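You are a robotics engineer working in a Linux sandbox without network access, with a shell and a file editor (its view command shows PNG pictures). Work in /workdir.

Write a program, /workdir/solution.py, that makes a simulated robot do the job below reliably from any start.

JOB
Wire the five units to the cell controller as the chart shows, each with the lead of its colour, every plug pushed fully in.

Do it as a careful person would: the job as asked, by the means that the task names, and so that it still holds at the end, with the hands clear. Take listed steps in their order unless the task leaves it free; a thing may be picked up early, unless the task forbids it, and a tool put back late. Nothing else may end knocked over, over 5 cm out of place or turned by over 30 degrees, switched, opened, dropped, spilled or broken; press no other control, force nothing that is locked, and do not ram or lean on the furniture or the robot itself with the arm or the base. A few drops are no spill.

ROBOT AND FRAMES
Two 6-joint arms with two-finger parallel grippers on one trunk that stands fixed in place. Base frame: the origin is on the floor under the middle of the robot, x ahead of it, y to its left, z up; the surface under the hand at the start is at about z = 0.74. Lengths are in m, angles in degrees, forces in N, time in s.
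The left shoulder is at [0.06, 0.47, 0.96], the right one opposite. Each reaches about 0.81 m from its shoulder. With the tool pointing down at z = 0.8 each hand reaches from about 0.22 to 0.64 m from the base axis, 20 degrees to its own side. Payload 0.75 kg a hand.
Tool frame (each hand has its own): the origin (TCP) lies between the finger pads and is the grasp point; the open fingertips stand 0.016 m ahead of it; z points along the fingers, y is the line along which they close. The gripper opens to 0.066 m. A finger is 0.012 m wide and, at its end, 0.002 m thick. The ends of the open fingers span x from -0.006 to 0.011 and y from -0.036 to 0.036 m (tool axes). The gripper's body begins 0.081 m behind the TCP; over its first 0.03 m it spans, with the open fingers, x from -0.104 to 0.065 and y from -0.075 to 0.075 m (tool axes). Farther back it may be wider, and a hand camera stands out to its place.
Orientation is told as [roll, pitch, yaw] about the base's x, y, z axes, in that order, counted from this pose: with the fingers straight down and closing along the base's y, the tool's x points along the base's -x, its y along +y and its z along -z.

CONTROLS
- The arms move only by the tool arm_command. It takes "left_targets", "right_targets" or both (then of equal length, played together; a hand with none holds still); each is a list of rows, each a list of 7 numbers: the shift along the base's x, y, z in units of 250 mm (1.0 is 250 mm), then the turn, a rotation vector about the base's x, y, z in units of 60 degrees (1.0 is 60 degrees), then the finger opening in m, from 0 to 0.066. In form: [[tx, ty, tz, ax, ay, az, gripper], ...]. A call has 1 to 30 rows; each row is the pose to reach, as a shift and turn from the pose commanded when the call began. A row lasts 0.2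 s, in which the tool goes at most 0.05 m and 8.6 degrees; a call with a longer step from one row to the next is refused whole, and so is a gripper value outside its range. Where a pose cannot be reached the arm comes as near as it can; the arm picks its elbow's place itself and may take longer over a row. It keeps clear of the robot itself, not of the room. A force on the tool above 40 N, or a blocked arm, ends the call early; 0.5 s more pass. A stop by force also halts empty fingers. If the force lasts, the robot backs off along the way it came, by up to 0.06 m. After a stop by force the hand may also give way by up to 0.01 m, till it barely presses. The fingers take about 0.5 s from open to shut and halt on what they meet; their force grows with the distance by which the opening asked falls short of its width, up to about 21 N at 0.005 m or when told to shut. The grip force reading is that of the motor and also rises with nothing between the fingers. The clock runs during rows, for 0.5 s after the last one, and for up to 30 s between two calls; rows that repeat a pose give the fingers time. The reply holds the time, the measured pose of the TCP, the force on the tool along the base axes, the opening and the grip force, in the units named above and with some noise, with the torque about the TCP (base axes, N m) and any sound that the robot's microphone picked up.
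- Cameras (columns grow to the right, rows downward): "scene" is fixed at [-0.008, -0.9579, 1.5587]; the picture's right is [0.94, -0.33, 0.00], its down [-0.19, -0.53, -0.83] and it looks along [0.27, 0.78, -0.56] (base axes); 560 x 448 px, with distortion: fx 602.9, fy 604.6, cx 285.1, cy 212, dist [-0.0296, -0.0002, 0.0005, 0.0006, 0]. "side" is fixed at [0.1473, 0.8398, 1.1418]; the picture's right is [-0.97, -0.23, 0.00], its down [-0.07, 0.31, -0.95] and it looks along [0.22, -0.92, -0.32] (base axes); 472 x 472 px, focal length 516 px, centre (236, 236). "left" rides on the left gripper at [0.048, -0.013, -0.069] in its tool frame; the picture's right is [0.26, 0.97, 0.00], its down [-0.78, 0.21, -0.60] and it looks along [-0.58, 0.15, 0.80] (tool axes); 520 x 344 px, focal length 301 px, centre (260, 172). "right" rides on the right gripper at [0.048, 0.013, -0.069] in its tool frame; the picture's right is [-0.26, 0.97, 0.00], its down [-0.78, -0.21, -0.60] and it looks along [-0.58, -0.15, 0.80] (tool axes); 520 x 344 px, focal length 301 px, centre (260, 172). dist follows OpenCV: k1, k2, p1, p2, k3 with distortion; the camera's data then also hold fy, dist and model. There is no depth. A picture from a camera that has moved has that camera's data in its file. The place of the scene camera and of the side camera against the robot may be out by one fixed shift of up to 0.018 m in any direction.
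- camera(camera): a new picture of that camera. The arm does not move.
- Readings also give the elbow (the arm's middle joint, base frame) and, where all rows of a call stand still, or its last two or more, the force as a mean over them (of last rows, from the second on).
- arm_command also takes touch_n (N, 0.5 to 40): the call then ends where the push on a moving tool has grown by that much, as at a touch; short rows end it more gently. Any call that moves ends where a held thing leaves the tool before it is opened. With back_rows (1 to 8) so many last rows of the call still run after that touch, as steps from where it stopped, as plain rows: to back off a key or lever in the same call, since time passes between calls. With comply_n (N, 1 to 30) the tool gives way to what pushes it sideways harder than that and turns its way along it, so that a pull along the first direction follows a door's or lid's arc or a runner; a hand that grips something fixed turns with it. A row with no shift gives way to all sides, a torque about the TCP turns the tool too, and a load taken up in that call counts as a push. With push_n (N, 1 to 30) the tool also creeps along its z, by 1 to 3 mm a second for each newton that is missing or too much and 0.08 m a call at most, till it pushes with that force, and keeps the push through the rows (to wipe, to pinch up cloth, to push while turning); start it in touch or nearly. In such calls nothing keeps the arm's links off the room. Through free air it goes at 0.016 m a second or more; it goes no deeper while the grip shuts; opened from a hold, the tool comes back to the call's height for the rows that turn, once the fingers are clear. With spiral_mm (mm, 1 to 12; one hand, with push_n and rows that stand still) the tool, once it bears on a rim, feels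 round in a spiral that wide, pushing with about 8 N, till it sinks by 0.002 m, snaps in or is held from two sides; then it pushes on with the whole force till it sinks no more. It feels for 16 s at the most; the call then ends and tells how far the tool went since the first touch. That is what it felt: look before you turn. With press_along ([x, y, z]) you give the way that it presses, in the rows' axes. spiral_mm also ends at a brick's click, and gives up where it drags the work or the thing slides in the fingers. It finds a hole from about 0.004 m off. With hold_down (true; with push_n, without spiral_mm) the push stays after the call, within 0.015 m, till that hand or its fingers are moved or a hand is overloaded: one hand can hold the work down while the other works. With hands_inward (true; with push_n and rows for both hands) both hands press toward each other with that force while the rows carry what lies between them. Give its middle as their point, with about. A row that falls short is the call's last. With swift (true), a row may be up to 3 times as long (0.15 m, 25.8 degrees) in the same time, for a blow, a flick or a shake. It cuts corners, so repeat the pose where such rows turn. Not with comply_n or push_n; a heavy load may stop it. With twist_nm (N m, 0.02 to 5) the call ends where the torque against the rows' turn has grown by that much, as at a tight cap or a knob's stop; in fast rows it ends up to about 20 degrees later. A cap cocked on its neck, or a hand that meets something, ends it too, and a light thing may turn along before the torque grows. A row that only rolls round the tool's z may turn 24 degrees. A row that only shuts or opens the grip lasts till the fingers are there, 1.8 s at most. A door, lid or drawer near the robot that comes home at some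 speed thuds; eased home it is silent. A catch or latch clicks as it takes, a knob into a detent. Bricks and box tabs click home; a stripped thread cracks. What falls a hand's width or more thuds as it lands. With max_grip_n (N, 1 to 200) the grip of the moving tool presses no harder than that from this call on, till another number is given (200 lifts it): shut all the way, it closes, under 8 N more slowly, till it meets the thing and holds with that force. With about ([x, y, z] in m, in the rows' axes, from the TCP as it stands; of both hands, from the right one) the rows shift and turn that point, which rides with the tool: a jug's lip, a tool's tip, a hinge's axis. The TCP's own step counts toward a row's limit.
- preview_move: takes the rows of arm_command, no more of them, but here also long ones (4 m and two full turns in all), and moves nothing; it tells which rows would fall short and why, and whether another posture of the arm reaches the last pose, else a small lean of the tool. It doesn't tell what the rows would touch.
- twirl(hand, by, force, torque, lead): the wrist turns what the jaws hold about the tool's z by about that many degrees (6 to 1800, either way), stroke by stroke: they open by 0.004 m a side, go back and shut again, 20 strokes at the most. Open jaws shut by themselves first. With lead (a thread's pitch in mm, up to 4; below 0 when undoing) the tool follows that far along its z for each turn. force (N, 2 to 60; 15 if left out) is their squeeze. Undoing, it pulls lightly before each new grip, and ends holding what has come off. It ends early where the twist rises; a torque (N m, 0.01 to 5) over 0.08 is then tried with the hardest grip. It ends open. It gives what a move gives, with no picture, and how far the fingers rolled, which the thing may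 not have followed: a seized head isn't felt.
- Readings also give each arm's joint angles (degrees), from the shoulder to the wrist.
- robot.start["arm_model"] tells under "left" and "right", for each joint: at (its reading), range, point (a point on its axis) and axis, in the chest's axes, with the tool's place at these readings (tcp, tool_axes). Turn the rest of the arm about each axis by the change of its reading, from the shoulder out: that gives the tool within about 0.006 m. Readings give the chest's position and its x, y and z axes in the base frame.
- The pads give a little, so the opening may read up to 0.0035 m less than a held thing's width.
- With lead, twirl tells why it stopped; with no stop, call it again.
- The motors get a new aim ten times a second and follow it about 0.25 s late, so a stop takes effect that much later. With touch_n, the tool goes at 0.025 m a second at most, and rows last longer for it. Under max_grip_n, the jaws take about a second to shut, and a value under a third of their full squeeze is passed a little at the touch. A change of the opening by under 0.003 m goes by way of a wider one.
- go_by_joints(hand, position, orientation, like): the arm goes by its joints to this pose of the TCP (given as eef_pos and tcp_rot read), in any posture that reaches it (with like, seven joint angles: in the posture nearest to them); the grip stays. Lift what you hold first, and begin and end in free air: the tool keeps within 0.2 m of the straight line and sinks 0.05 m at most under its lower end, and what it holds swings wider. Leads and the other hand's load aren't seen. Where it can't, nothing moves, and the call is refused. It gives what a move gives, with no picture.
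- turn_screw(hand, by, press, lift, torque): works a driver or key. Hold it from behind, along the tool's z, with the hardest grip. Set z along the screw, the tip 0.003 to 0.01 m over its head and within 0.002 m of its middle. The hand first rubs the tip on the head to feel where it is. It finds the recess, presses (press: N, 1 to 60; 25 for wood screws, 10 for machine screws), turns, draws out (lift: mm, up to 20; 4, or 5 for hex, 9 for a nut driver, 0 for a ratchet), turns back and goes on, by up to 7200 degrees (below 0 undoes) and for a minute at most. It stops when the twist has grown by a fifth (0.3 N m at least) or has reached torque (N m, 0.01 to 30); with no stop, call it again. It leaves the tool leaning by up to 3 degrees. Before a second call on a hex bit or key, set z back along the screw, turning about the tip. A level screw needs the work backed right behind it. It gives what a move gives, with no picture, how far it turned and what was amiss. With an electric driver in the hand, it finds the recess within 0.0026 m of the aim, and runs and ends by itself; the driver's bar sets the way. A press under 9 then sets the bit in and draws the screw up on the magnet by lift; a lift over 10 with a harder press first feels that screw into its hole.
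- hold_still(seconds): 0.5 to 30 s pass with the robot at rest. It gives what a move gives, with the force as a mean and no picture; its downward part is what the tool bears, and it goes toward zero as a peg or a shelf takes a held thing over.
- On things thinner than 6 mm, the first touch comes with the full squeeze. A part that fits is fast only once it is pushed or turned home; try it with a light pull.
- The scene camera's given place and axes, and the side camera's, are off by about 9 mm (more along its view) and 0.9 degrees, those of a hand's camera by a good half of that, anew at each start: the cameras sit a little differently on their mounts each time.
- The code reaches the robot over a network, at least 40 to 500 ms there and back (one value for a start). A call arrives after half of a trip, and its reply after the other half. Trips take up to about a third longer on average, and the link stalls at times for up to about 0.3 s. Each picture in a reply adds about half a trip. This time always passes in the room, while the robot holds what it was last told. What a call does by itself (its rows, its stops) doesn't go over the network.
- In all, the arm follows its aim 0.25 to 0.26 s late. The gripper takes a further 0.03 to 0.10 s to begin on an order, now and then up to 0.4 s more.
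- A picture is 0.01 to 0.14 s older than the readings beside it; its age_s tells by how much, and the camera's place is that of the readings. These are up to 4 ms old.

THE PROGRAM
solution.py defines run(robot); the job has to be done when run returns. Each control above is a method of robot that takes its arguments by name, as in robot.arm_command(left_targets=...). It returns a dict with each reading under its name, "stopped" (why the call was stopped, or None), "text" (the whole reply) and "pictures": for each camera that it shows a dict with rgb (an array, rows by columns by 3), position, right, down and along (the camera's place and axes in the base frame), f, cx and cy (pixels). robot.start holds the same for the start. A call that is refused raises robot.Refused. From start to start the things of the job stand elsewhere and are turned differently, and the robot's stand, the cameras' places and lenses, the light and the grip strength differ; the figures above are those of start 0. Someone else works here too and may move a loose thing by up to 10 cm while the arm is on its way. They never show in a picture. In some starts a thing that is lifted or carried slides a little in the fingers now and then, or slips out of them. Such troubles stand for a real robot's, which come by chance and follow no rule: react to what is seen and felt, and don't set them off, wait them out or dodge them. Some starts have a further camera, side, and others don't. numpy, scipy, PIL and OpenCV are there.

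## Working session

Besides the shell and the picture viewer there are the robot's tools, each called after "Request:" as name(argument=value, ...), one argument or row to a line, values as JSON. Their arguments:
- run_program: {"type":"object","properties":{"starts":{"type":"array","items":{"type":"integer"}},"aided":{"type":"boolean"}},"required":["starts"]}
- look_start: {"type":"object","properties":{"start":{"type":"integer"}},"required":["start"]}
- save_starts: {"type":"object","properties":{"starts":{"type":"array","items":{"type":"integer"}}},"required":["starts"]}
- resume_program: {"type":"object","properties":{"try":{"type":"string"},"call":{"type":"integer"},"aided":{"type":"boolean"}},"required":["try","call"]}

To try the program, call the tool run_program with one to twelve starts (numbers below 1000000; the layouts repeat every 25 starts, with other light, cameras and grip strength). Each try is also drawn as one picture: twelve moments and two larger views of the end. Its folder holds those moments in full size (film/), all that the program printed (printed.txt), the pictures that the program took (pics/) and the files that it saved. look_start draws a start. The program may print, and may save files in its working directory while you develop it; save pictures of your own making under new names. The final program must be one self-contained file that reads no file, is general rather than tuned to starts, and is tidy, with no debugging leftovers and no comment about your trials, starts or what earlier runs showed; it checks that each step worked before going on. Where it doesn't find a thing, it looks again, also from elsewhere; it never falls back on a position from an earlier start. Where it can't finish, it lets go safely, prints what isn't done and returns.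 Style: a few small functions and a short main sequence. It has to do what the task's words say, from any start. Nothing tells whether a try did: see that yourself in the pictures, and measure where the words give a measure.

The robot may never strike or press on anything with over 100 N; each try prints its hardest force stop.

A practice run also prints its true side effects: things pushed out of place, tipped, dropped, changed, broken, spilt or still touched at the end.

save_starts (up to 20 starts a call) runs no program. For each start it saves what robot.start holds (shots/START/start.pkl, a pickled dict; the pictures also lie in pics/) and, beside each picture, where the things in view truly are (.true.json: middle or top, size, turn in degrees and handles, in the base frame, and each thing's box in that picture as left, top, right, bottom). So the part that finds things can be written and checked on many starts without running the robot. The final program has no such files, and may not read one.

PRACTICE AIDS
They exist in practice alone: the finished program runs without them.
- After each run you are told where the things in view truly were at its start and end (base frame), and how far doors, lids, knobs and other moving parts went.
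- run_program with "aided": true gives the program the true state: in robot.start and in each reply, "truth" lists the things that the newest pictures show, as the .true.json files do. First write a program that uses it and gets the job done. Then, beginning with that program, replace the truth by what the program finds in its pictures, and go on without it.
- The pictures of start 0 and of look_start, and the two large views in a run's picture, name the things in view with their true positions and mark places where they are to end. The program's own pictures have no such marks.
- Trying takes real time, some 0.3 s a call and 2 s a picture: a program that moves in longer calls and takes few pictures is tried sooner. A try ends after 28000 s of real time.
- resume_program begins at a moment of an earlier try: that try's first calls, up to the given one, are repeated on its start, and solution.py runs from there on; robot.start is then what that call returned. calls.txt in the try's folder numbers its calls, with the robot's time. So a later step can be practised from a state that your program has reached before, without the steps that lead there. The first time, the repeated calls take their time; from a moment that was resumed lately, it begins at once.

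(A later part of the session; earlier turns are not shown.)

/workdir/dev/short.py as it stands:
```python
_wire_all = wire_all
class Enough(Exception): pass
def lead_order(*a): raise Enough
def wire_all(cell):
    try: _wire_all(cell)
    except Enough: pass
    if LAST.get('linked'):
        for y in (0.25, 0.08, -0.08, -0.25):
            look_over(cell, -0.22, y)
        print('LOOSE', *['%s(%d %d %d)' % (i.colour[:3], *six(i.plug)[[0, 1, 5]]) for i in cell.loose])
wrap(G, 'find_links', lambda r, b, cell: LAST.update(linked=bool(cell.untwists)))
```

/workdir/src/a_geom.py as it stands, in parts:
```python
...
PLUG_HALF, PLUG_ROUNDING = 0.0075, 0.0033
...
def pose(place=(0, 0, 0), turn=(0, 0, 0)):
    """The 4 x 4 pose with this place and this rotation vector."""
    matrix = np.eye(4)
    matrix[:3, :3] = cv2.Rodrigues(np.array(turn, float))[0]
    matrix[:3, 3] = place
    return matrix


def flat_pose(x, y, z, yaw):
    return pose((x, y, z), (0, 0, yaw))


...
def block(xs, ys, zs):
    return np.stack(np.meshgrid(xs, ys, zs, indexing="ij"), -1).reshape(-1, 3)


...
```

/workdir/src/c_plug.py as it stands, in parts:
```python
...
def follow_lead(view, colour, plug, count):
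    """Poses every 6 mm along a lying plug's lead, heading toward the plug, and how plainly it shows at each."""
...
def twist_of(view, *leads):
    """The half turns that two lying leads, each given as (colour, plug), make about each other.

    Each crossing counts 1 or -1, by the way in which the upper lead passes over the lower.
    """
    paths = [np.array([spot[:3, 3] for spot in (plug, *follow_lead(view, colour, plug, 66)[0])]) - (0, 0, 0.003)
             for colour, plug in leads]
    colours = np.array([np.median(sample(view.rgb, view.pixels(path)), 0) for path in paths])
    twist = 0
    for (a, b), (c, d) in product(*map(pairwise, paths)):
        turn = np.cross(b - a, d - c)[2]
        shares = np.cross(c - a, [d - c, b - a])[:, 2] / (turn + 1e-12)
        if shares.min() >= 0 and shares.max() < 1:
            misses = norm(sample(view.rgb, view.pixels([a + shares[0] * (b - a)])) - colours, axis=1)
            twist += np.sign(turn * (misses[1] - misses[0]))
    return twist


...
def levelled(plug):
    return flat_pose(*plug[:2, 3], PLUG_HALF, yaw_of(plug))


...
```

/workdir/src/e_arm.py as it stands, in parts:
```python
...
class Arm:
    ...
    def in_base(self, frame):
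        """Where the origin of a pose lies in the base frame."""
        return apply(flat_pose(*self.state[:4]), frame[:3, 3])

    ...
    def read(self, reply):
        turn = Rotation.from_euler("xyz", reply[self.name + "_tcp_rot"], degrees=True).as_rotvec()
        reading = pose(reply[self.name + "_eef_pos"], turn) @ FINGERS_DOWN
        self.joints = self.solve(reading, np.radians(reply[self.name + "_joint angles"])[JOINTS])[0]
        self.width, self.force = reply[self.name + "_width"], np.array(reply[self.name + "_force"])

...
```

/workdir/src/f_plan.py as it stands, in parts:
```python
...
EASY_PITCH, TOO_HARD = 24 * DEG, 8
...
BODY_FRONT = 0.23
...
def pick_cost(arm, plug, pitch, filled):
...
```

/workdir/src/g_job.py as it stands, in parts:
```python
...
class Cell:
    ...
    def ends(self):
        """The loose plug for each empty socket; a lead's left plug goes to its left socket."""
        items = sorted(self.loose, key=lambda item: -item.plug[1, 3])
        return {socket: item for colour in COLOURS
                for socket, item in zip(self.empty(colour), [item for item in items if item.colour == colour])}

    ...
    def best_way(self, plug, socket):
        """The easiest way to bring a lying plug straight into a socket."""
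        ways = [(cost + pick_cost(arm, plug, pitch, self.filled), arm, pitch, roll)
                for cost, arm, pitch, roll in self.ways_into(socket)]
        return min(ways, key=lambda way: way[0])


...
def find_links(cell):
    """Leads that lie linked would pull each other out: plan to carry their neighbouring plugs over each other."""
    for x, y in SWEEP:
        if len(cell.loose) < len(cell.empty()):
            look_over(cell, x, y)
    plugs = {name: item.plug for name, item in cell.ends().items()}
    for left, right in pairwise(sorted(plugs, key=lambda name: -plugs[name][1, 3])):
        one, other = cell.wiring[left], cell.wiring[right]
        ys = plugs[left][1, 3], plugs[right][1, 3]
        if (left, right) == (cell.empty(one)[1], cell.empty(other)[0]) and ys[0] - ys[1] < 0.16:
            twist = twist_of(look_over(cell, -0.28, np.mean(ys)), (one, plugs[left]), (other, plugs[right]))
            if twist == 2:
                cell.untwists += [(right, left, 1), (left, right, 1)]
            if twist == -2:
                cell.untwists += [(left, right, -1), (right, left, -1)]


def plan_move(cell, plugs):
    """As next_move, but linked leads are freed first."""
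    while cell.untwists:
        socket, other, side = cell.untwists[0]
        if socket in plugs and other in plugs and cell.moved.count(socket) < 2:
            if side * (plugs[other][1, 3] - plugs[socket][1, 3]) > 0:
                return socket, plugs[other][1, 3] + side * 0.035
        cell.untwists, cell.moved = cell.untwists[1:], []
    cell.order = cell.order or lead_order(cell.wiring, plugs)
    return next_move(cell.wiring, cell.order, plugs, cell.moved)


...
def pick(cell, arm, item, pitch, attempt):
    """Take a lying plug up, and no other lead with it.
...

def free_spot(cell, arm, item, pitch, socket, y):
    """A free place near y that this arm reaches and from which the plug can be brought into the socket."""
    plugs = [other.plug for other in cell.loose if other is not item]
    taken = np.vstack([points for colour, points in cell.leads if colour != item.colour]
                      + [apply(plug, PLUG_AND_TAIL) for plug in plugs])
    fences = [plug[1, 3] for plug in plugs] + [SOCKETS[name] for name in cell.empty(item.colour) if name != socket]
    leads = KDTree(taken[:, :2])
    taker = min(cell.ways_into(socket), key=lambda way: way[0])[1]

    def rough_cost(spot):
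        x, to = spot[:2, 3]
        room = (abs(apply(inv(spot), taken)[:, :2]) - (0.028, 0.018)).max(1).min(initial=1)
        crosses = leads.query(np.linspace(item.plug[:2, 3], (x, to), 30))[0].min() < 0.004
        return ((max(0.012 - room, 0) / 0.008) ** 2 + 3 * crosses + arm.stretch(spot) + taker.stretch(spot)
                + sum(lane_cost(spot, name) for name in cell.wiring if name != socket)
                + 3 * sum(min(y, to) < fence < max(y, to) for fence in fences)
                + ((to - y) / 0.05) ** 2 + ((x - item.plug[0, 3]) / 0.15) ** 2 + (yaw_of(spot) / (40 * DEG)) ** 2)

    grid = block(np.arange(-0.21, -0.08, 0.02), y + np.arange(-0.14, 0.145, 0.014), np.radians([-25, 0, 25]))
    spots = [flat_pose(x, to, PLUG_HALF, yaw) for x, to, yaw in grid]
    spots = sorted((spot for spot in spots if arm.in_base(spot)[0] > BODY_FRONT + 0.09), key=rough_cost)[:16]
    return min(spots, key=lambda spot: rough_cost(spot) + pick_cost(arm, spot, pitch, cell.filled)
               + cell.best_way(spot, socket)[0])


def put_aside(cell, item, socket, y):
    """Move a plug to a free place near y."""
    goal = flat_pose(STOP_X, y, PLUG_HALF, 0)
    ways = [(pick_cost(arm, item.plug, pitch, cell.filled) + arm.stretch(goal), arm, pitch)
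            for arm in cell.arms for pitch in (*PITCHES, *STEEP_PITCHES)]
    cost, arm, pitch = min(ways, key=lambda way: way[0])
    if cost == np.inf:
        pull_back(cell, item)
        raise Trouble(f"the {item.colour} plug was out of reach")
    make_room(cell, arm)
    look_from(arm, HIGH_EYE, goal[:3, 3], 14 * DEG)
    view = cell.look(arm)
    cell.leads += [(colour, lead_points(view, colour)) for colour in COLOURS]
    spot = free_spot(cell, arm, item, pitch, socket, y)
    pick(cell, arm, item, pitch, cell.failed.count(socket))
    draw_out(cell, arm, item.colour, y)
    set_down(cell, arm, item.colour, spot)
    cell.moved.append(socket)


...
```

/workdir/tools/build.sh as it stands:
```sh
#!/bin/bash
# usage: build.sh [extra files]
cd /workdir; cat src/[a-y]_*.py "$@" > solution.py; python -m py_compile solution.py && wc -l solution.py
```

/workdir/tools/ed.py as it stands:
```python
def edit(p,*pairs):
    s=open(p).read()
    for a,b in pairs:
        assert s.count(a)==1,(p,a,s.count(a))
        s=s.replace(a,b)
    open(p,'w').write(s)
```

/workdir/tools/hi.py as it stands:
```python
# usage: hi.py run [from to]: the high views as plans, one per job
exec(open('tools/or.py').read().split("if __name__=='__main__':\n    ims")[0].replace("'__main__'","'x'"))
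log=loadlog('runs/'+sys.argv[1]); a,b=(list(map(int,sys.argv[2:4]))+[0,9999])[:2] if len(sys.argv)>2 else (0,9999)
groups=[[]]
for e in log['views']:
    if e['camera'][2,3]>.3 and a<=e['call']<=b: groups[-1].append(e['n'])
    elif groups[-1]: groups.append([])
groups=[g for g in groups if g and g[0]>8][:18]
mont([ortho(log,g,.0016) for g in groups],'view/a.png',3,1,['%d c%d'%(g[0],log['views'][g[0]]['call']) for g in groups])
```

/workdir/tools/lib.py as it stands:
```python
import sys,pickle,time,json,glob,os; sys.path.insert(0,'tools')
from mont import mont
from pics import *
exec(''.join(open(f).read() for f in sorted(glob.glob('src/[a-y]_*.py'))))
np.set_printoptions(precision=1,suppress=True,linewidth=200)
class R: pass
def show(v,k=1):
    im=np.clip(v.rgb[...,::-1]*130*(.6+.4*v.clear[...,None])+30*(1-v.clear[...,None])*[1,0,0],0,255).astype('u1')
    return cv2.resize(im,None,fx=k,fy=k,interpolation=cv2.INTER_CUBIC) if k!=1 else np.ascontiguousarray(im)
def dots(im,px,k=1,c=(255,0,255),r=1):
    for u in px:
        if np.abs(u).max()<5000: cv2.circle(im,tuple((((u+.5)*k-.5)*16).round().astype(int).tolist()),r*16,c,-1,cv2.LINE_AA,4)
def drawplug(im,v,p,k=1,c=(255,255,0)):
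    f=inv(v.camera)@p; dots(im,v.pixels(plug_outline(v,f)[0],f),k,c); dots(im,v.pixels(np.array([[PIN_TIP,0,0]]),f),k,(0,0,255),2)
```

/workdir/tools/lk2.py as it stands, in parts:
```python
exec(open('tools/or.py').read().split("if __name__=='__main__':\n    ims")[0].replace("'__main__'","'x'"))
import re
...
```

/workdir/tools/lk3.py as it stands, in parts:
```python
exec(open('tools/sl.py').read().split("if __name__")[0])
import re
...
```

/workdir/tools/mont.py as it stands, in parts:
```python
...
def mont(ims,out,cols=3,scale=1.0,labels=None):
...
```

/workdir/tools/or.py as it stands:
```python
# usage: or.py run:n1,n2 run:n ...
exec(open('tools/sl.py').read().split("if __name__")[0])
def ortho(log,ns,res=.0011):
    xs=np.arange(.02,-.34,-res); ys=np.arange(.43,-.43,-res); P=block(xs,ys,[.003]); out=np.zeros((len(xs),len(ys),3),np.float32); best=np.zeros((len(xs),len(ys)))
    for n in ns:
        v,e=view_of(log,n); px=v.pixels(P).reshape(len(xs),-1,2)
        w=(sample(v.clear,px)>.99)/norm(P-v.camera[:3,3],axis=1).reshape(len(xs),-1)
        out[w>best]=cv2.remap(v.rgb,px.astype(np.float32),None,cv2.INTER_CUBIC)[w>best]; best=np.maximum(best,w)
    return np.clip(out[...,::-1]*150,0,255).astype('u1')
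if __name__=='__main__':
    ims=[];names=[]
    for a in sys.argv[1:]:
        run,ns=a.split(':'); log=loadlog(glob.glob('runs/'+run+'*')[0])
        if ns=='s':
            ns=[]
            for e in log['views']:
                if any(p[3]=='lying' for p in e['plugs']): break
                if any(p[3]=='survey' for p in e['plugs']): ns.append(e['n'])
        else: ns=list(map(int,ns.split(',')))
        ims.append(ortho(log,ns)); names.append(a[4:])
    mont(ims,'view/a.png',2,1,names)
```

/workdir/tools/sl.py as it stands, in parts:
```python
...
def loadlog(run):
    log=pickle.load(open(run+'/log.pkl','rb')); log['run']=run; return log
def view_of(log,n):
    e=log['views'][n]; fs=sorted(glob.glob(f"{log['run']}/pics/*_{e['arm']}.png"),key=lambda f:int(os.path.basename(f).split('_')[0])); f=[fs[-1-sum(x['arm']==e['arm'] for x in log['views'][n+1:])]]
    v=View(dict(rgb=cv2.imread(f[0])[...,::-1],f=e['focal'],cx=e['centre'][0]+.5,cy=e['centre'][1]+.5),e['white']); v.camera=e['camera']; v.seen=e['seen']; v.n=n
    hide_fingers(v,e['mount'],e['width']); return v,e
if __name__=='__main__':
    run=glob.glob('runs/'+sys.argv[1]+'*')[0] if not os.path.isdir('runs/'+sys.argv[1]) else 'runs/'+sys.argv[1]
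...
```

```bash
cd /workdir && for s in 127 138 129; do grep -E "^== (job|set_down|pick)|Trying|TWIST|twist" runs/020_start$s/log.txt | cut -c1-230; done; grep -h "twist" runs/020_start1{49,28,23,33,39}/log.txt; grep -h "grip 0.0 " runs/020_start127/log.txt | head; python tools/hi.py 020_start127; cp view/a.png view/b.png;  python tools/hi.py 020_start129
```

```text
TWIST 2.0 15 ['blue', 'red']
TWIST 2.0 16 ['red', 'black']
 twist 0 17 ['black', 'yellow']
 twist 0 18 ['yellow', 'green']
== job SUPPLY 0.28163015467686303 loose red(-98 194 9) red(-138 120 20) yel(-96 -216 -5) yel(-88 -147 -6) gre(-123 -300 12) gre(-106 -371 10) blu(-167 312 25) blu(-137 246 23) bla(-60 48 0) bla(-67 -17 -14)
== pick t=121 call 44 left ('red', [-99.0, 194.0, 10.0]) 24 0
== set_down t=142 call 56 left red [-90.  295.6   7.5   0.    0.   25. ]
== job DOOR 0.3324735867618043 loose red(-88 297 24) red(-138 120 21) yel(-96 -216 -5) yel(-88 -147 -6) gre(-123 -300 12) gre(-106 -371 10) blu(-167 312 25) blu(-137 246 23) bla(-67 -17 -14) bla(-60 48 0)
== pick t=166 call 67 left ('blue', [-138.0, 247.0, 24.0]) 24 0
== set_down t=193 call 81 left blue [-210.   192.5    7.5    0.     0.     0. ]
== job DOOR 0.3324735867618043 loose red(-138 120 20) red(-88 297 24) yel(-96 -216 -5) yel(-88 -147 -6) gre(-123 -300 12) gre(-106 -371 10) blu(-167 312 26) blu(-208 190 2) bla(-67 -17 -14) bla(-60 48 0)
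== pick t=215 call 92 left ('blue', [-209.0, 190.0, 2.0]) 24 0
== set_down t=241 call 105 left blue [-210.   220.5    7.5    0.     0.     0. ]
== job OUT 1 0.15578794750020922 loose red(-87 297 25) red(-138 120 21) yel(-96 -217 -6) yel(-88 -147 -7) gre(-123 -302 11) gre(-107 -370 11) blu(-167 312 26) blu(-210 220 0) bla(-60 48 -1) bla(-67 -17 -13)
== pick t=263 call 116 left ('black', [-61.0, 49.0, -1.0]) 30 0
== set_down t=287 call 128 left black [-190.    57.8    7.5    0.     0.     0. ]
== job OUT 1 0.1554863186260897 loose red(-88 297 25) red(-138 120 19) yel(-89 -147 -6) yel(-96 -217 -6) gre(-123 -302 11) gre(-107 -370 11) blu(-167 312 26) blu(-205 219 7) bla(-67 -17 -14) bla(-175 56 -27)
== pick t=310 call 139 left ('black', [-176.0, 57.0, -27.0]) 24 0
== set_down t=335 call 151 left black [-210.    57.5    7.5    0.     0.     0. ]
TWIST 2.0 15 ['blue', 'red']
 twist 0 16 ['red', 'black']
 twist 0.0 17 ['black', 'yellow']
 twist 0 18 ['yellow', 'green']
== job SUPPLY 0.2811307910783618 loose red(-96 172 -18) red(-122 107 -21) yel(-156 -174 -26) yel(-126 -111 -26) gre(-108 -279 30) gre(-71 -339 29) blu(-85 309 25) blu(-54 246 24) bla(-68 -11 27) bla(-35 -73 27)
== pick t=113 call 44 left ('red', [-97.0, 173.0, -19.0]) 17 0
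== set_down t=133 call 56 left red [-130.   253.1    7.5    0.     0.    25. ]
== job DOOR 0.2879355326598926 loose red(-128 252 20) red(-122 107 -21) yel(-156 -174 -26) yel(-126 -111 -26) gre(-108 -279 30) gre(-71 -339 29) blu(-85 309 25) blu(-54 246 24) bla(-69 -11 28) bla(-35 -73 27)
== pick t=155 call 67 left ('blue', [-54.0, 246.0, 25.0]) 24 0
== set_down t=176 call 79 left blue [-190.   161.9    7.5    0.     0.     0. ]
== job DOOR 0.2879312789563162 loose red(-128 252 20) red(-122 107 -21) yel(-156 -174 -26) yel(-126 -111 -26) gre(-108 -279 30) gre(-71 -339 29) blu(-188 163 0) blu(-85 309 25) bla(-68 -11 27) bla(-35 -73 28)
== pick t=196 call 90 left ('blue', [-189.0, 164.0, -0.0]) 17 0
== set_down t=218 call 103 left blue [-190.   147.9    7.5    0.     0.     0. ]
TWIST -2.0 15 ['blue', 'red']
 twist 0 16 ['red', 'black']
 twist 0 17 ['black', 'yellow']
TWIST -2.0 18 ['yellow', 'green']
== job DOOR 0.13619916063549622 loose red(-54 171 -13) red(-71 101 -13) yel(-89 -120 9) yel(-77 -189 10) gre(-40 -264 -21) gre(-69 -328 -25) blu(-102 291 26) blu(-67 230 25) bla(-97 -79 -7) bla(-88 -10 -7)
== pick t=113 call 44 left ('blue', [-67.0, 230.0, 26.0]) 24 0
== set_down t=135 call 56 left blue [-210.    80.2    7.5    0.     0.     0. ]
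== job SUPPLY 0.04519916063549628 loose red(-54 171 -12) red(-71 101 -12) yel(-89 -120 10) yel(-77 -189 10) gre(-40 -264 -21) gre(-69 -328 -25) blu(-102 291 27) blu(-210 80 0) bla(-97 -79 -6) bla(-88 -10 -7)
== pick t=158 call 67 left ('red', [-55.0, 171.0, -13.0]) 24 0
== set_down t=178 call 79 left red [-150.    45.2    7.5    0.     0.     0. ]
== job SUPPLY 0.04519916063549628 loose red(-163 42 -55) red(-71 101 -12) yel(-89 -121 7) yel(-77 -189 10) gre(-40 -264 -21) gre(-69 -328 -25) blu(-102 291 27) blu(-210 80 0) bla(-88 -10 -8) bla(-97 -79 -7)
== pick t=199 call 90 left ('red', [-72.0, 102.0, -13.0]) 24 0
== set_down t=218 call 102 left red [-110.    59.2    7.5    0.     0.     0. ]
== job IN 2 -0.2988565558316838 loose red(-167 44 -40) red(-106 60 -21) yel(-77 -189 10) yel(-89 -119 10) gre(-40 -263 -21) gre(-69 -328 -25) blu(-102 291 27) blu(-210 80 0) bla(-97 -79 -7) bla(-88 -10 -8)
== pick t=242 call 114 right ('yellow', [-78.0, -189.0, 11.0]) 17 0
== set_down t=263 call 126 right yellow [-130.  -158.9    7.5    0.     0.     0. ]
== job IN 2 -0.2988565558316838 loose red(-168 44 -40) red(-106 60 -21) yel(-130 -157 7) yel(-89 -119 10) gre(-69 -327 -25) gre(-40 -263 -21) blu(-214 79 28) blu(-102 291 27) bla(-97 -79 -6) bla(-88 -10 -8)
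== pick t=285 call 137 right ('yellow', [-130.0, -157.0, 7.0]) 17 0
== set_down t=312 call 153 right yellow [-210.  -158.9    7.5    0.     0.     0. ]
 twist 0 19 ['red', 'black']
 twist 0.0 20 ['black', 'yellow']
 twist 1.0 21 ['yellow', 'green']
 twist 0.0 15 ['blue', 'red']
 twist 0 16 ['red', 'black']
 twist 0.0 13 ['blue', 'red']
 twist 0 14 ['yellow', 'green']
 twist 0 14 ['blue', 'red']
 twist 0 15 ['red', 'black']
 twist 0 16 ['black', 'yellow']
 twist 0.0 17 ['yellow', 'green']
 twist 0 15 ['blue', 'red']
 twist 0 16 ['red', 'black']
 twist 0.0 17 ['black', 'yellow']
 twist 0 18 ['yellow', 'green']
     grip 0.0 5 w 14.7
     grip 0.0  w 14.1
     grip 0.0 5 w 14.9
     grip 0.0  w 14.1
     grip 0.0 5 w 14.8
     grip 0.0  w 14.0
     grip 0.0 5 w 14.5
     grip 0.0  w 14.0
     grip 0.0 5 w 14.7
     grip 0.0  w 14.3
```

View /workdir/view/b.png

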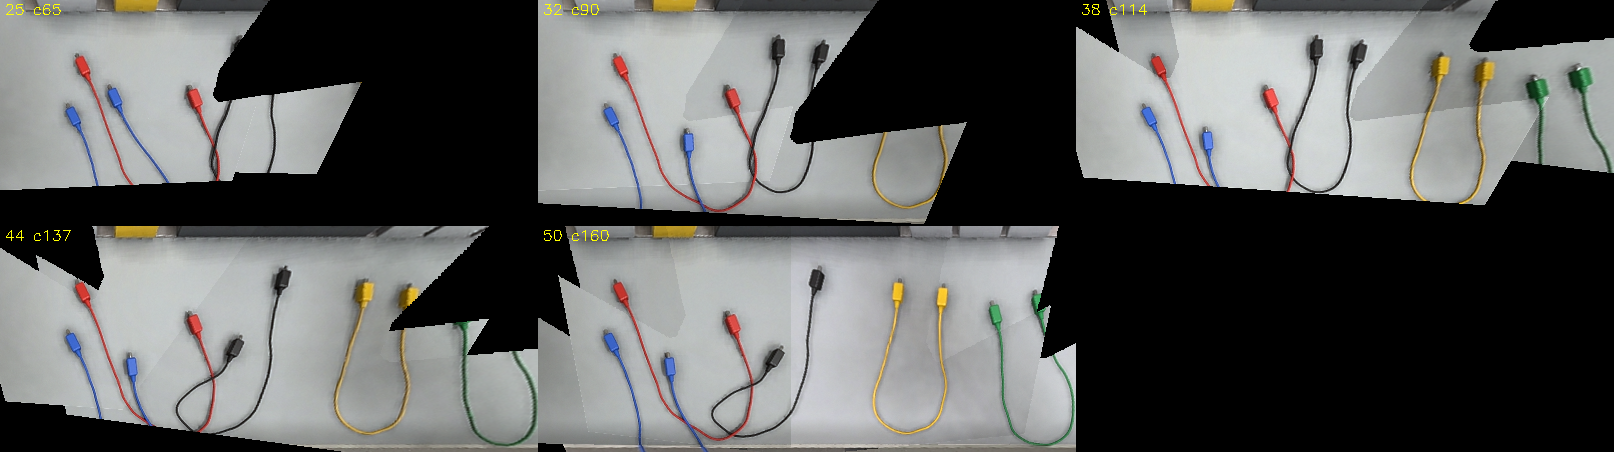

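View /workdir/view/a.png

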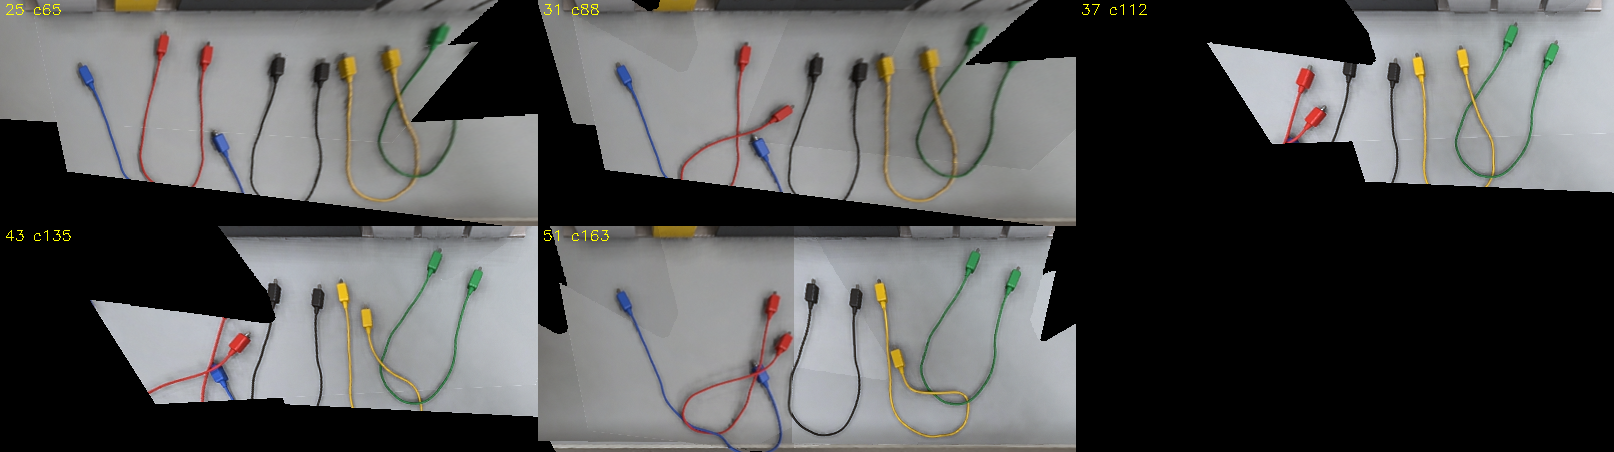

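```bash
cd /workdir && cat > tools/lk4.py <<'EOF'
exec(open('tools/sl.py').read().split("if __name__")[0])
import re
ims=[];names=[]
for a in sys.argv[1:]:
    run,n=a.split(':'); log=loadlog('runs/'+run.replace('_','_start')); v,e=view_of(log,int(n)); v.clear[:]=1
    im=cv2.resize(np.clip(v.rgb[...,::-1]*150,0,255).astype('u1'),None,fx=4,fy=4,interpolation=cv2.INTER_CUBIC)
    ims.append(im[:800,700:1380]); names.append(a)
mont(ims,'view/a.png',3,1,names)
EOF
python tools/lk4.py 020_129:15 020_149:18 020_128:15
```

```text
(no output)
```

View /workdir/view/a.png

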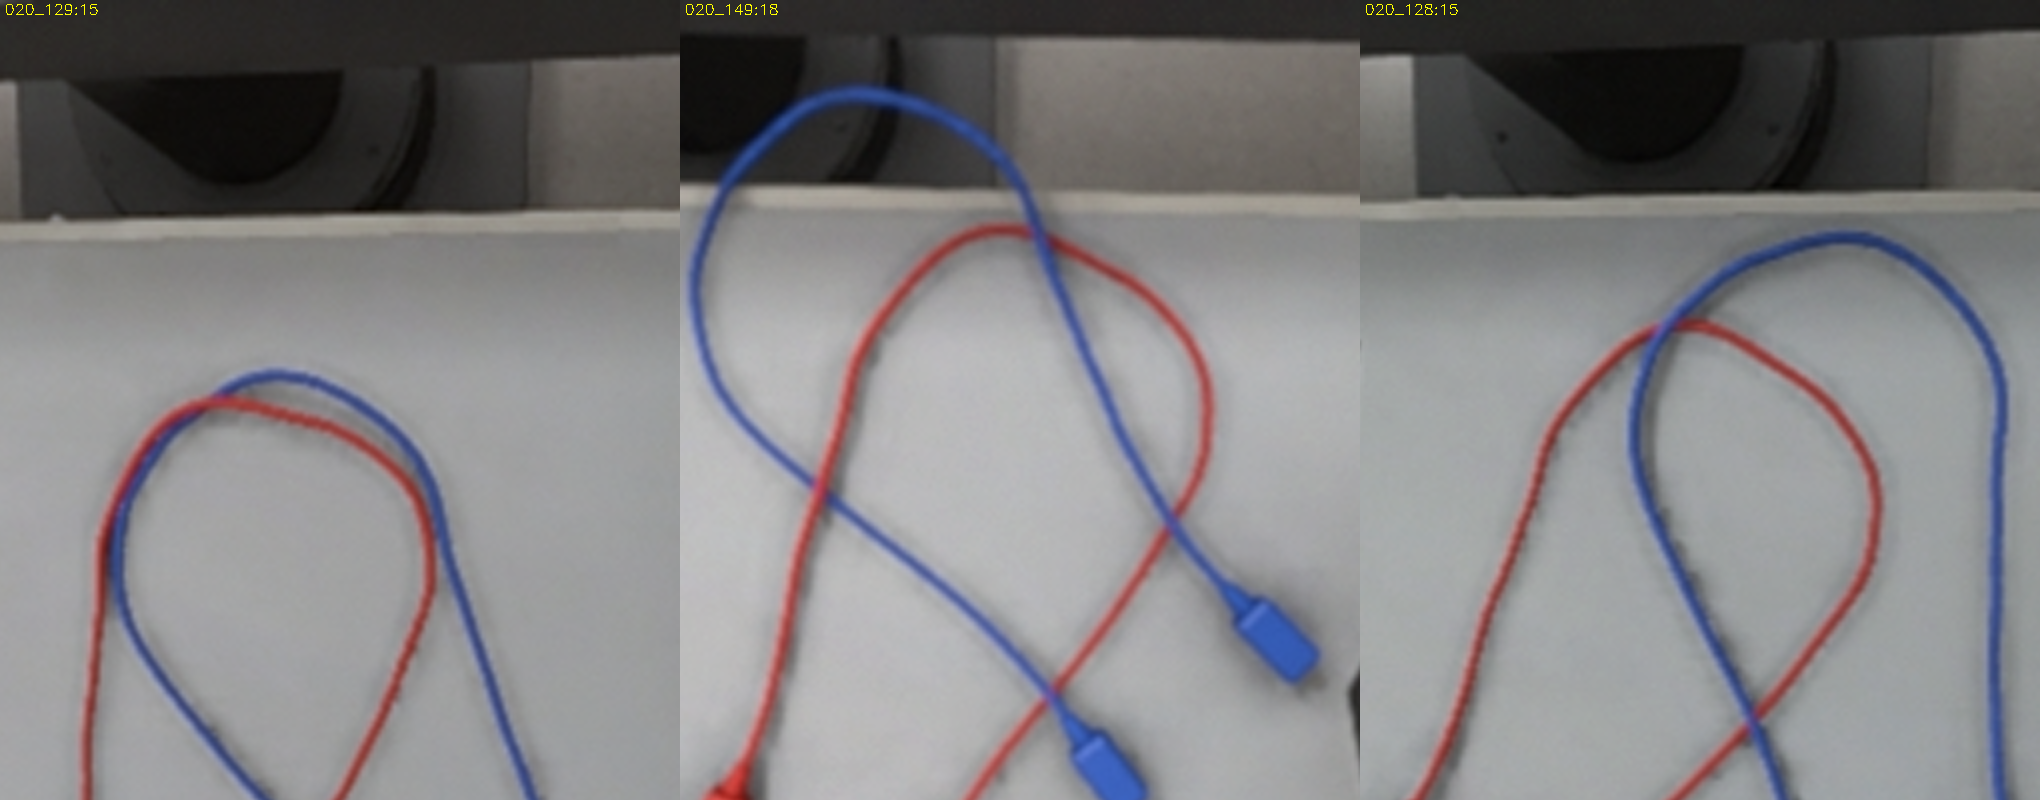

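```bash
cd /workdir && cat > /tmp/e2.py <<'EOF'
exec(open('tools/ed.py').read())
edit('src/c_plug.py',("follow_lead(view, colour, plug, 66)","follow_lead(view, colour, plug, 74)"))
edit('src/g_job.py',
('''            if twist == 2:
                cell.untwists += [(right, left, 1), (left, right, 1)]
            if twist == -2:
                cell.untwists += [(left, right, -1), (right, left, -1)]
''','''            if twist >= 2:
                cell.untwists += [(right, left, 1), (left, right, 1)]
            if twist <= -2:
                cell.untwists[:0] = [(left, right, -1), (right, left, -1)]
'''),
('''        if socket in plugs and other in plugs and cell.moved.count(socket) < 2:
            if side * (plugs[other][1, 3] - plugs[socket][1, 3]) > 0:
                return socket, plugs[other][1, 3] + side * 0.035
        cell.untwists, cell.moved = cell.untwists[1:], []
''','''        if socket in plugs and other in plugs and not cell.moved:
            return socket, plugs[other][1, 3] + side * 0.035
        cell.untwists, cell.moved = cell.untwists[1:] if cell.moved else [], []
'''),
('''def free_spot(cell, arm, item, pitch, socket, y):
    """A free place near y that this arm reaches and from which the plug can be brought into the socket."""
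''','''def spots_near(y):
    grid = block(np.arange(-0.21, -0.08, 0.02), y + np.arange(-0.14, 0.145, 0.014), np.radians([-25, 0, 25]))
    return [flat_pose(x, to, PLUG_HALF, yaw) for x, to, yaw in grid]


def spots_beside(view, item, side):
    """Places along a lying plug and its lead, on one side of them."""
    line = [item.plug @ pose((x, 0, 0)) for x in (0.04, 0.02, 0)] + follow_lead(view, item.colour, item.plug, 10)[0]
    return [levelled(at) @ pose((0, side * offset, 0)) for at in line for offset in (0.022, 0.028, 0.035, 0.045)]


def free_spot(cell, arm, item, pitch, socket, y, spots=None):
    """A free place near y that this arm reaches and from which the plug can be brought into the socket."""
'''),
('''    grid = block(np.arange(-0.21, -0.08, 0.02), y + np.arange(-0.14, 0.145, 0.014), np.radians([-25, 0, 25]))
    spots = [flat_pose(x, to, PLUG_HALF, yaw) for x, to, yaw in grid]
    spots = sorted((spot for spot in spots if arm.in_base(spot)[0] > BODY_FRONT + 0.09), key=rough_cost)[:16]
    return min(spots, key=lambda spot: rough_cost(spot) + pick_cost(arm, spot, pitch, cell.filled)
               + cell.best_way(spot, socket)[0])
''','''    spots = [spot for spot in spots or spots_near(y) if arm.in_base(spot)[0] > BODY_FRONT + 0.09 and spot[0, 3] < -0.06]
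    return min(sorted(spots, key=rough_cost)[:16], key=lambda spot: rough_cost(spot)
               + pick_cost(arm, spot, pitch, cell.filled) + min(cell.best_way(spot, socket)[0], 2 * TOO_HARD))
'''),
('''    spot = free_spot(cell, arm, item, pitch, socket, y)
    pick(''','''    spots = cell.untwists and spots_beside(view, cell.ends()[cell.untwists[0][1]], cell.untwists[0][2])
    spot = free_spot(cell, arm, item, pitch, socket, y, spots)
    pick('''))
EOF
python /tmp/e2.py; tools/build.sh dev/log.py dev/short.py
```

```text
1759 solution.py
```

Request:
run_program(
  starts=[127,138,129,149],
)

```text
start 127: the program ran to its end; ended at 302 s after 142 calls; force stops 0; side effects: none; picture: runs/021_start127/film.png
truly, at the start (base frame, m): blue lead middle [0.273, 0.205, 0.743]; blue plug middle [0.378, 0.292, 0.747], turned -64.0 degrees; blue plug middle [0.407, 0.227, 0.747], turned -66.0 degrees; red lead middle [0.298, 0.117, 0.744]; red plug middle [0.446, 0.175, 0.747], turned -79.0 degrees; red plug middle [0.406, 0.101, 0.747], turned -69.0 degrees; black lead middle [0.35, 0.016, 0.743]; black plug middle [0.484, 0.029, 0.747], turned -91.0 degrees; black plug middle [0.477, -0.038, 0.747], turned -104.0 degrees; yellow lead middle [0.321, -0.187, 0.743]; yellow plug middle [0.456, -0.167, 0.747], turned -97.0 degrees; yellow plug middle [0.448, -0.236, 0.747], turned -97.0 degrees; green lead middle [0.302, -0.386, 0.743]; green plug middle [0.422, -0.32, 0.747], turned -76.0 degrees; green plug middle [0.438, -0.388, 0.747], turned -76.0 degrees
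truly, at the end (base frame, m): blue lead middle [0.246, 0.216, 0.743]; blue plug middle [0.378, 0.293, 0.747], turned -69.0 degrees; blue plug middle [0.343, 0.258, 0.747], turned -61.0 degrees; red lead middle [0.285, 0.159, 0.745]; red plug middle [0.415, 0.268, 0.747], turned -63.0 degrees; red plug middle [0.396, 0.155, 0.747], turned -80.0 degrees; black lead middle [0.295, 0.042, 0.743]; black plug middle [0.351, 0.108, 0.747], turned -89.0 degrees; black plug middle [0.477, -0.038, 0.747], turned -104.0 degrees; yellow lead middle [0.321, -0.187, 0.743]; yellow plug middle [0.456, -0.167, 0.747], turned -97.0 degrees; yellow plug middle [0.448, -0.236, 0.747], turned -97.0 degrees; green lead middle [0.302, -0.386, 0.743]; green plug middle [0.422, -0.32, 0.747], turned -76.0 degrees; green plug middle [0.438, -0.388, 0.747], turned -76.0 degrees
[34] TWIST 2.0 15 ['blue', 'red']
[36] TWIST 2.0 16 ['red', 'black']
[142] LOOSE red(-130 287 26) red(-148 173 9) yel(-96 -216 -6) yel(-88 -147 -7) gre(-123 -300 12) gre(-106 -370 10) blu(-202 278 29) blu(-167 313 21) bla(-193 127 1) bla(-67 -17 -14)
sim s 302 calls 142 real s 484 cpu 87

start 138: the program ran to its end; ended at 189 s after 94 calls; force stops 0; side effects: none; picture: runs/021_start138/film.png
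truly, at the start (base frame, m): blue lead middle [0.356, 0.252, 0.743]; blue plug middle [0.46, 0.34, 0.747], turned -65.0 degrees; blue plug middle [0.491, 0.276, 0.747], turned -64.0 degrees; red lead middle [0.313, 0.218, 0.743]; red plug middle [0.448, 0.203, 0.748], turned -109.0 degrees; red plug middle [0.423, 0.138, 0.747], turned -111.0 degrees; black lead middle [0.373, 0.0, 0.743]; black plug middle [0.476, 0.018, 0.747], turned -62.0 degrees; black plug middle [0.509, -0.044, 0.747], turned -62.0 degrees; yellow lead middle [0.285, -0.056, 0.743]; yellow plug middle [0.419, -0.081, 0.747], turned -115.0 degrees; yellow plug middle [0.389, -0.144, 0.747], turned -115.0 degrees; green lead middle [0.343, -0.348, 0.743]; green plug middle [0.437, -0.249, 0.747], turned -58.0 degrees; green plug middle [0.474, -0.309, 0.747], turned -58.0 degrees; wiring chart middle [0.729, 0.125, 0.873], turned -93.0 degrees
truly, at the end (base frame, m): blue lead middle [0.306, 0.262, 0.743]; blue plug middle [0.46, 0.34, 0.747], turned -65.0 degrees; blue plug middle [0.381, 0.289, 0.747], turned -58.0 degrees; red lead middle [0.299, 0.225, 0.743]; red plug middle [0.429, 0.283, 0.747], turned -64.0 degrees; red plug middle [0.423, 0.138, 0.747], turned -111.0 degrees; black lead middle [0.373, 0.0, 0.743]; black plug middle [0.476, 0.018, 0.747], turned -62.0 degrees; black plug middle [0.509, -0.044, 0.747], turned -62.0 degrees; yellow lead middle [0.285, -0.056, 0.743]; yellow plug middle [0.419, -0.081, 0.747], turned -115.0 degrees; yellow plug middle [0.389, -0.144, 0.747], turned -115.0 degrees; green lead middle [0.343, -0.348, 0.743]; green plug middle [0.437, -0.249, 0.747], turned -58.0 degrees; green plug middle [0.474, -0.309, 0.747], turned -58.0 degrees
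[34] TWIST 2.0 15 ['blue', 'red']
[94] LOOSE red(-115 252 25) red(-122 107 -21) yel(-126 -110 -23) yel(-156 -173 -23) gre(-108 -279 29) gre(-71 -339 28) blu(-164 258 31) blu(-85 309 25) bla(-68 -11 28) bla(-35 -73 28)
sim s 189 calls 94 real s 315 cpu 70

start 129: the program ran to its end; ended at 284 s after 141 calls; force stops 0; side effects: none; picture: runs/021_start129/film.png
truly, at the start (base frame, m): blue lead middle [0.345, 0.177, 0.743]; blue plug middle [0.443, 0.272, 0.747], turned -63.0 degrees; blue plug middle [0.477, 0.211, 0.748], turned -62.0 degrees; red lead middle [0.354, 0.148, 0.743]; red plug middle [0.49, 0.152, 0.747], turned -102.0 degrees; red plug middle [0.474, 0.083, 0.747], turned -102.0 degrees; black lead middle [0.32, -0.049, 0.743]; black plug middle [0.455, -0.03, 0.747], turned -97.0 degrees; black plug middle [0.447, -0.1, 0.747], turned -97.0 degrees; yellow lead middle [0.332, -0.197, 0.743]; yellow plug middle [0.455, -0.14, 0.747], turned -80.0 degrees; yellow plug middle [0.467, -0.209, 0.748], turned -79.0 degrees; green lead middle [0.37, -0.264, 0.743]; green plug middle [0.505, -0.284, 0.747], turned -114.0 degrees; green plug middle [0.476, -0.348, 0.747], turned -113.0 degrees
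truly, at the end (base frame, m): blue lead middle [0.314, 0.165, 0.743]; blue plug middle [0.442, 0.272, 0.747], turned -61.0 degrees; blue plug middle [0.414, 0.131, 0.748], turned -114.0 degrees; red lead middle [0.314, 0.14, 0.745]; red plug middle [0.374, 0.099, 0.751], turned -134.0 degrees; red plug middle [0.473, 0.083, 0.747], turned -102.0 degrees; black lead middle [0.32, -0.049, 0.743]; black plug middle [0.455, -0.03, 0.747], turned -97.0 degrees; black plug middle [0.447, -0.1, 0.747], turned -97.0 degrees; yellow lead middle [0.305, -0.201, 0.743]; yellow plug middle [0.455, -0.14, 0.747], turned -80.0 degrees; yellow plug middle [0.411, -0.285, 0.747], turned -123.0 degrees; green lead middle [0.333, -0.261, 0.744]; green plug middle [0.378, -0.316, 0.751], turned -160.0 degrees; green plug middle [0.476, -0.348, 0.747], turned -115.0 degrees
[34] TWIST -2.0 15 ['blue', 'red']
[40] TWIST -2.0 18 ['yellow', 'green']
[141] LOOSE red(-170 117 -44) red(-71 102 -11) yel(-134 -264 -32) yel(-90 -119 11) gre(-166 -296 -69) gre(-69 -327 -26) blu(-131 149 -24) blu(-103 291 27) bla(-97 -79 -7) bla(-89 -10 -6)
sim s 284 calls 141 real s 469 cpu 90

start 149: the program ran to its end; ended at 196 s after 100 calls; force stops 0; side effects: none; picture: runs/021_start149/film.png
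truly, at the start (base frame, m): blue lead middle [0.268, 0.22, 0.743]; blue plug middle [0.346, 0.33, 0.748], turned -44.0 degrees; blue plug middle [0.392, 0.277, 0.747], turned -52.0 degrees; red lead middle [0.309, 0.235, 0.743]; red plug middle [0.443, 0.211, 0.747], turned -116.0 degrees; red plug middle [0.413, 0.147, 0.747], turned -113.0 degrees; black lead middle [0.369, -0.017, 0.743]; black plug middle [0.492, 0.039, 0.747], turned -85.0 degrees; black plug middle [0.504, -0.031, 0.747], turned -81.0 degrees; yellow lead middle [0.316, -0.042, 0.744]; yellow plug middle [0.447, -0.08, 0.747], turned -120.0 degrees; yellow plug middle [0.411, -0.14, 0.747], turned -119.0 degrees; green lead middle [0.385, -0.17, 0.743]; green plug middle [0.517, -0.201, 0.747], turned -119.0 degrees; green plug middle [0.485, -0.264, 0.747], turned -119.0 degrees
truly, at the end (base frame, m): blue lead middle [0.263, 0.215, 0.743]; blue plug middle [0.346, 0.33, 0.747], turned -47.0 degrees; blue plug middle [0.41, 0.19, 0.747], turned -115.0 degrees; red lead middle [0.285, 0.223, 0.744]; red plug middle [0.348, 0.182, 0.748], turned -82.0 degrees; red plug middle [0.415, 0.146, 0.747], turned -110.0 degrees; black lead middle [0.369, -0.017, 0.743]; black plug middle [0.492, 0.039, 0.747], turned -85.0 degrees; black plug middle [0.504, -0.031, 0.747], turned -81.0 degrees; yellow lead middle [0.316, -0.042, 0.744]; yellow plug middle [0.447, -0.08, 0.747], turned -120.0 degrees; yellow plug middle [0.411, -0.14, 0.747], turned -119.0 degrees; green lead middle [0.385, -0.17, 0.743]; green plug middle [0.517, -0.201, 0.747], turned -119.0 degrees; green plug middle [0.485, -0.264, 0.747], turned -119.0 degrees
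[40] TWIST -2.0 18 ['blue', 'red']
[100] LOOSE red(-130 115 -20) red(-196 150 12) yel(-133 -168 -29) yel(-98 -109 -29) gre(-60 -293 -26) gre(-27 -230 -26) blu(-200 300 43) blu(-135 159 -24) bla(-51 9 4) bla(-39 -60 7)
sim s 196 calls 100 real s 336 cpu 82
```

```bash
cd /workdir && cat > tools/en.py <<'EOF'
exec(open('tools/or.py').read().split("if __name__=='__main__':\n    ims")[0].replace("'__main__'","'x'"))
ims=[]
for r in sys.argv[1:]:
    log=loadlog('runs/'+r); n=len(log['views']); ims.append(ortho(log,range(n-4,n),.0009))
mont(ims,'view/a.png',2,1,sys.argv[1:])
EOF
python tools/en.py 021_start127 021_start138 021_start129 021_start149; grep -h "== set_down" runs/021*/log.txt
```

```text
== set_down t=128 call 56 left red [-133.5  286.7    7.5    0.     0.    23.8]
== set_down t=179 call 81 left blue [-206.3  277.9    7.5    0.     0.    20.5]
== set_down t=224 call 104 left black [-209.2  122.     7.5    0.     0.    25.9]
== set_down t=270 call 127 left red [-154.5  173.9    7.5    0.     0.     1.3]
== set_down t=124 call 56 right yellow [-132.8 -265.     7.5    0.     0.   -36.3]
== set_down t=166 call 79 right green [-175.9 -291.6    7.5    0.     0.   -32.3]
== set_down t=213 call 103 left blue [-138.8  148.5    7.5    0.     0.   -23.1]
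== set_down t=253 call 126 left red [-177.5  121.     7.5    0.     0.   -20.2]
== set_down t=117 call 56 left red [-116.9  253.2    7.5    0.     0.    29.4]
== set_down t=159 call 79 left blue [-167.1  255.8    7.5    0.     0.    10.7]
== set_down t=130 call 62 left blue [-135.6  158.1    7.5    0.     0.   -24.7]
== set_down t=168 call 85 left red [-202.3  155.3    7.5    0.     0.    10.6]
```

View /workdir/view/a.png

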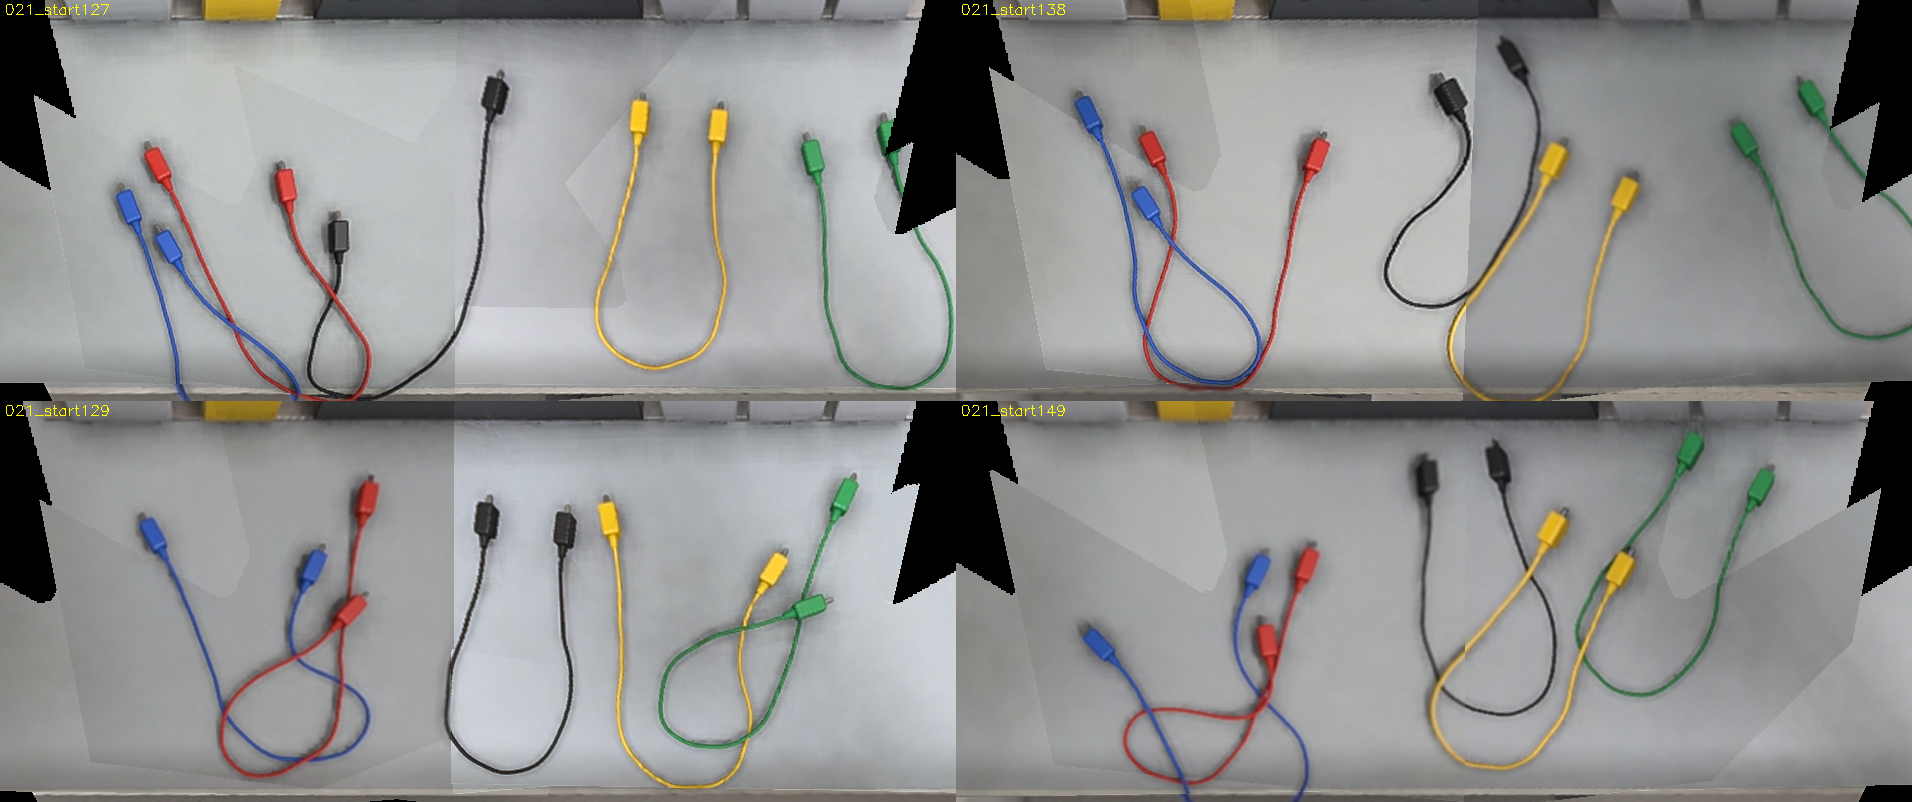

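```bash
cd /workdir && tools/build.sh dev/log.py && mkdir -p old/v21 && cp src/*.py old/v21/
```

```text
1748 solution.py
```

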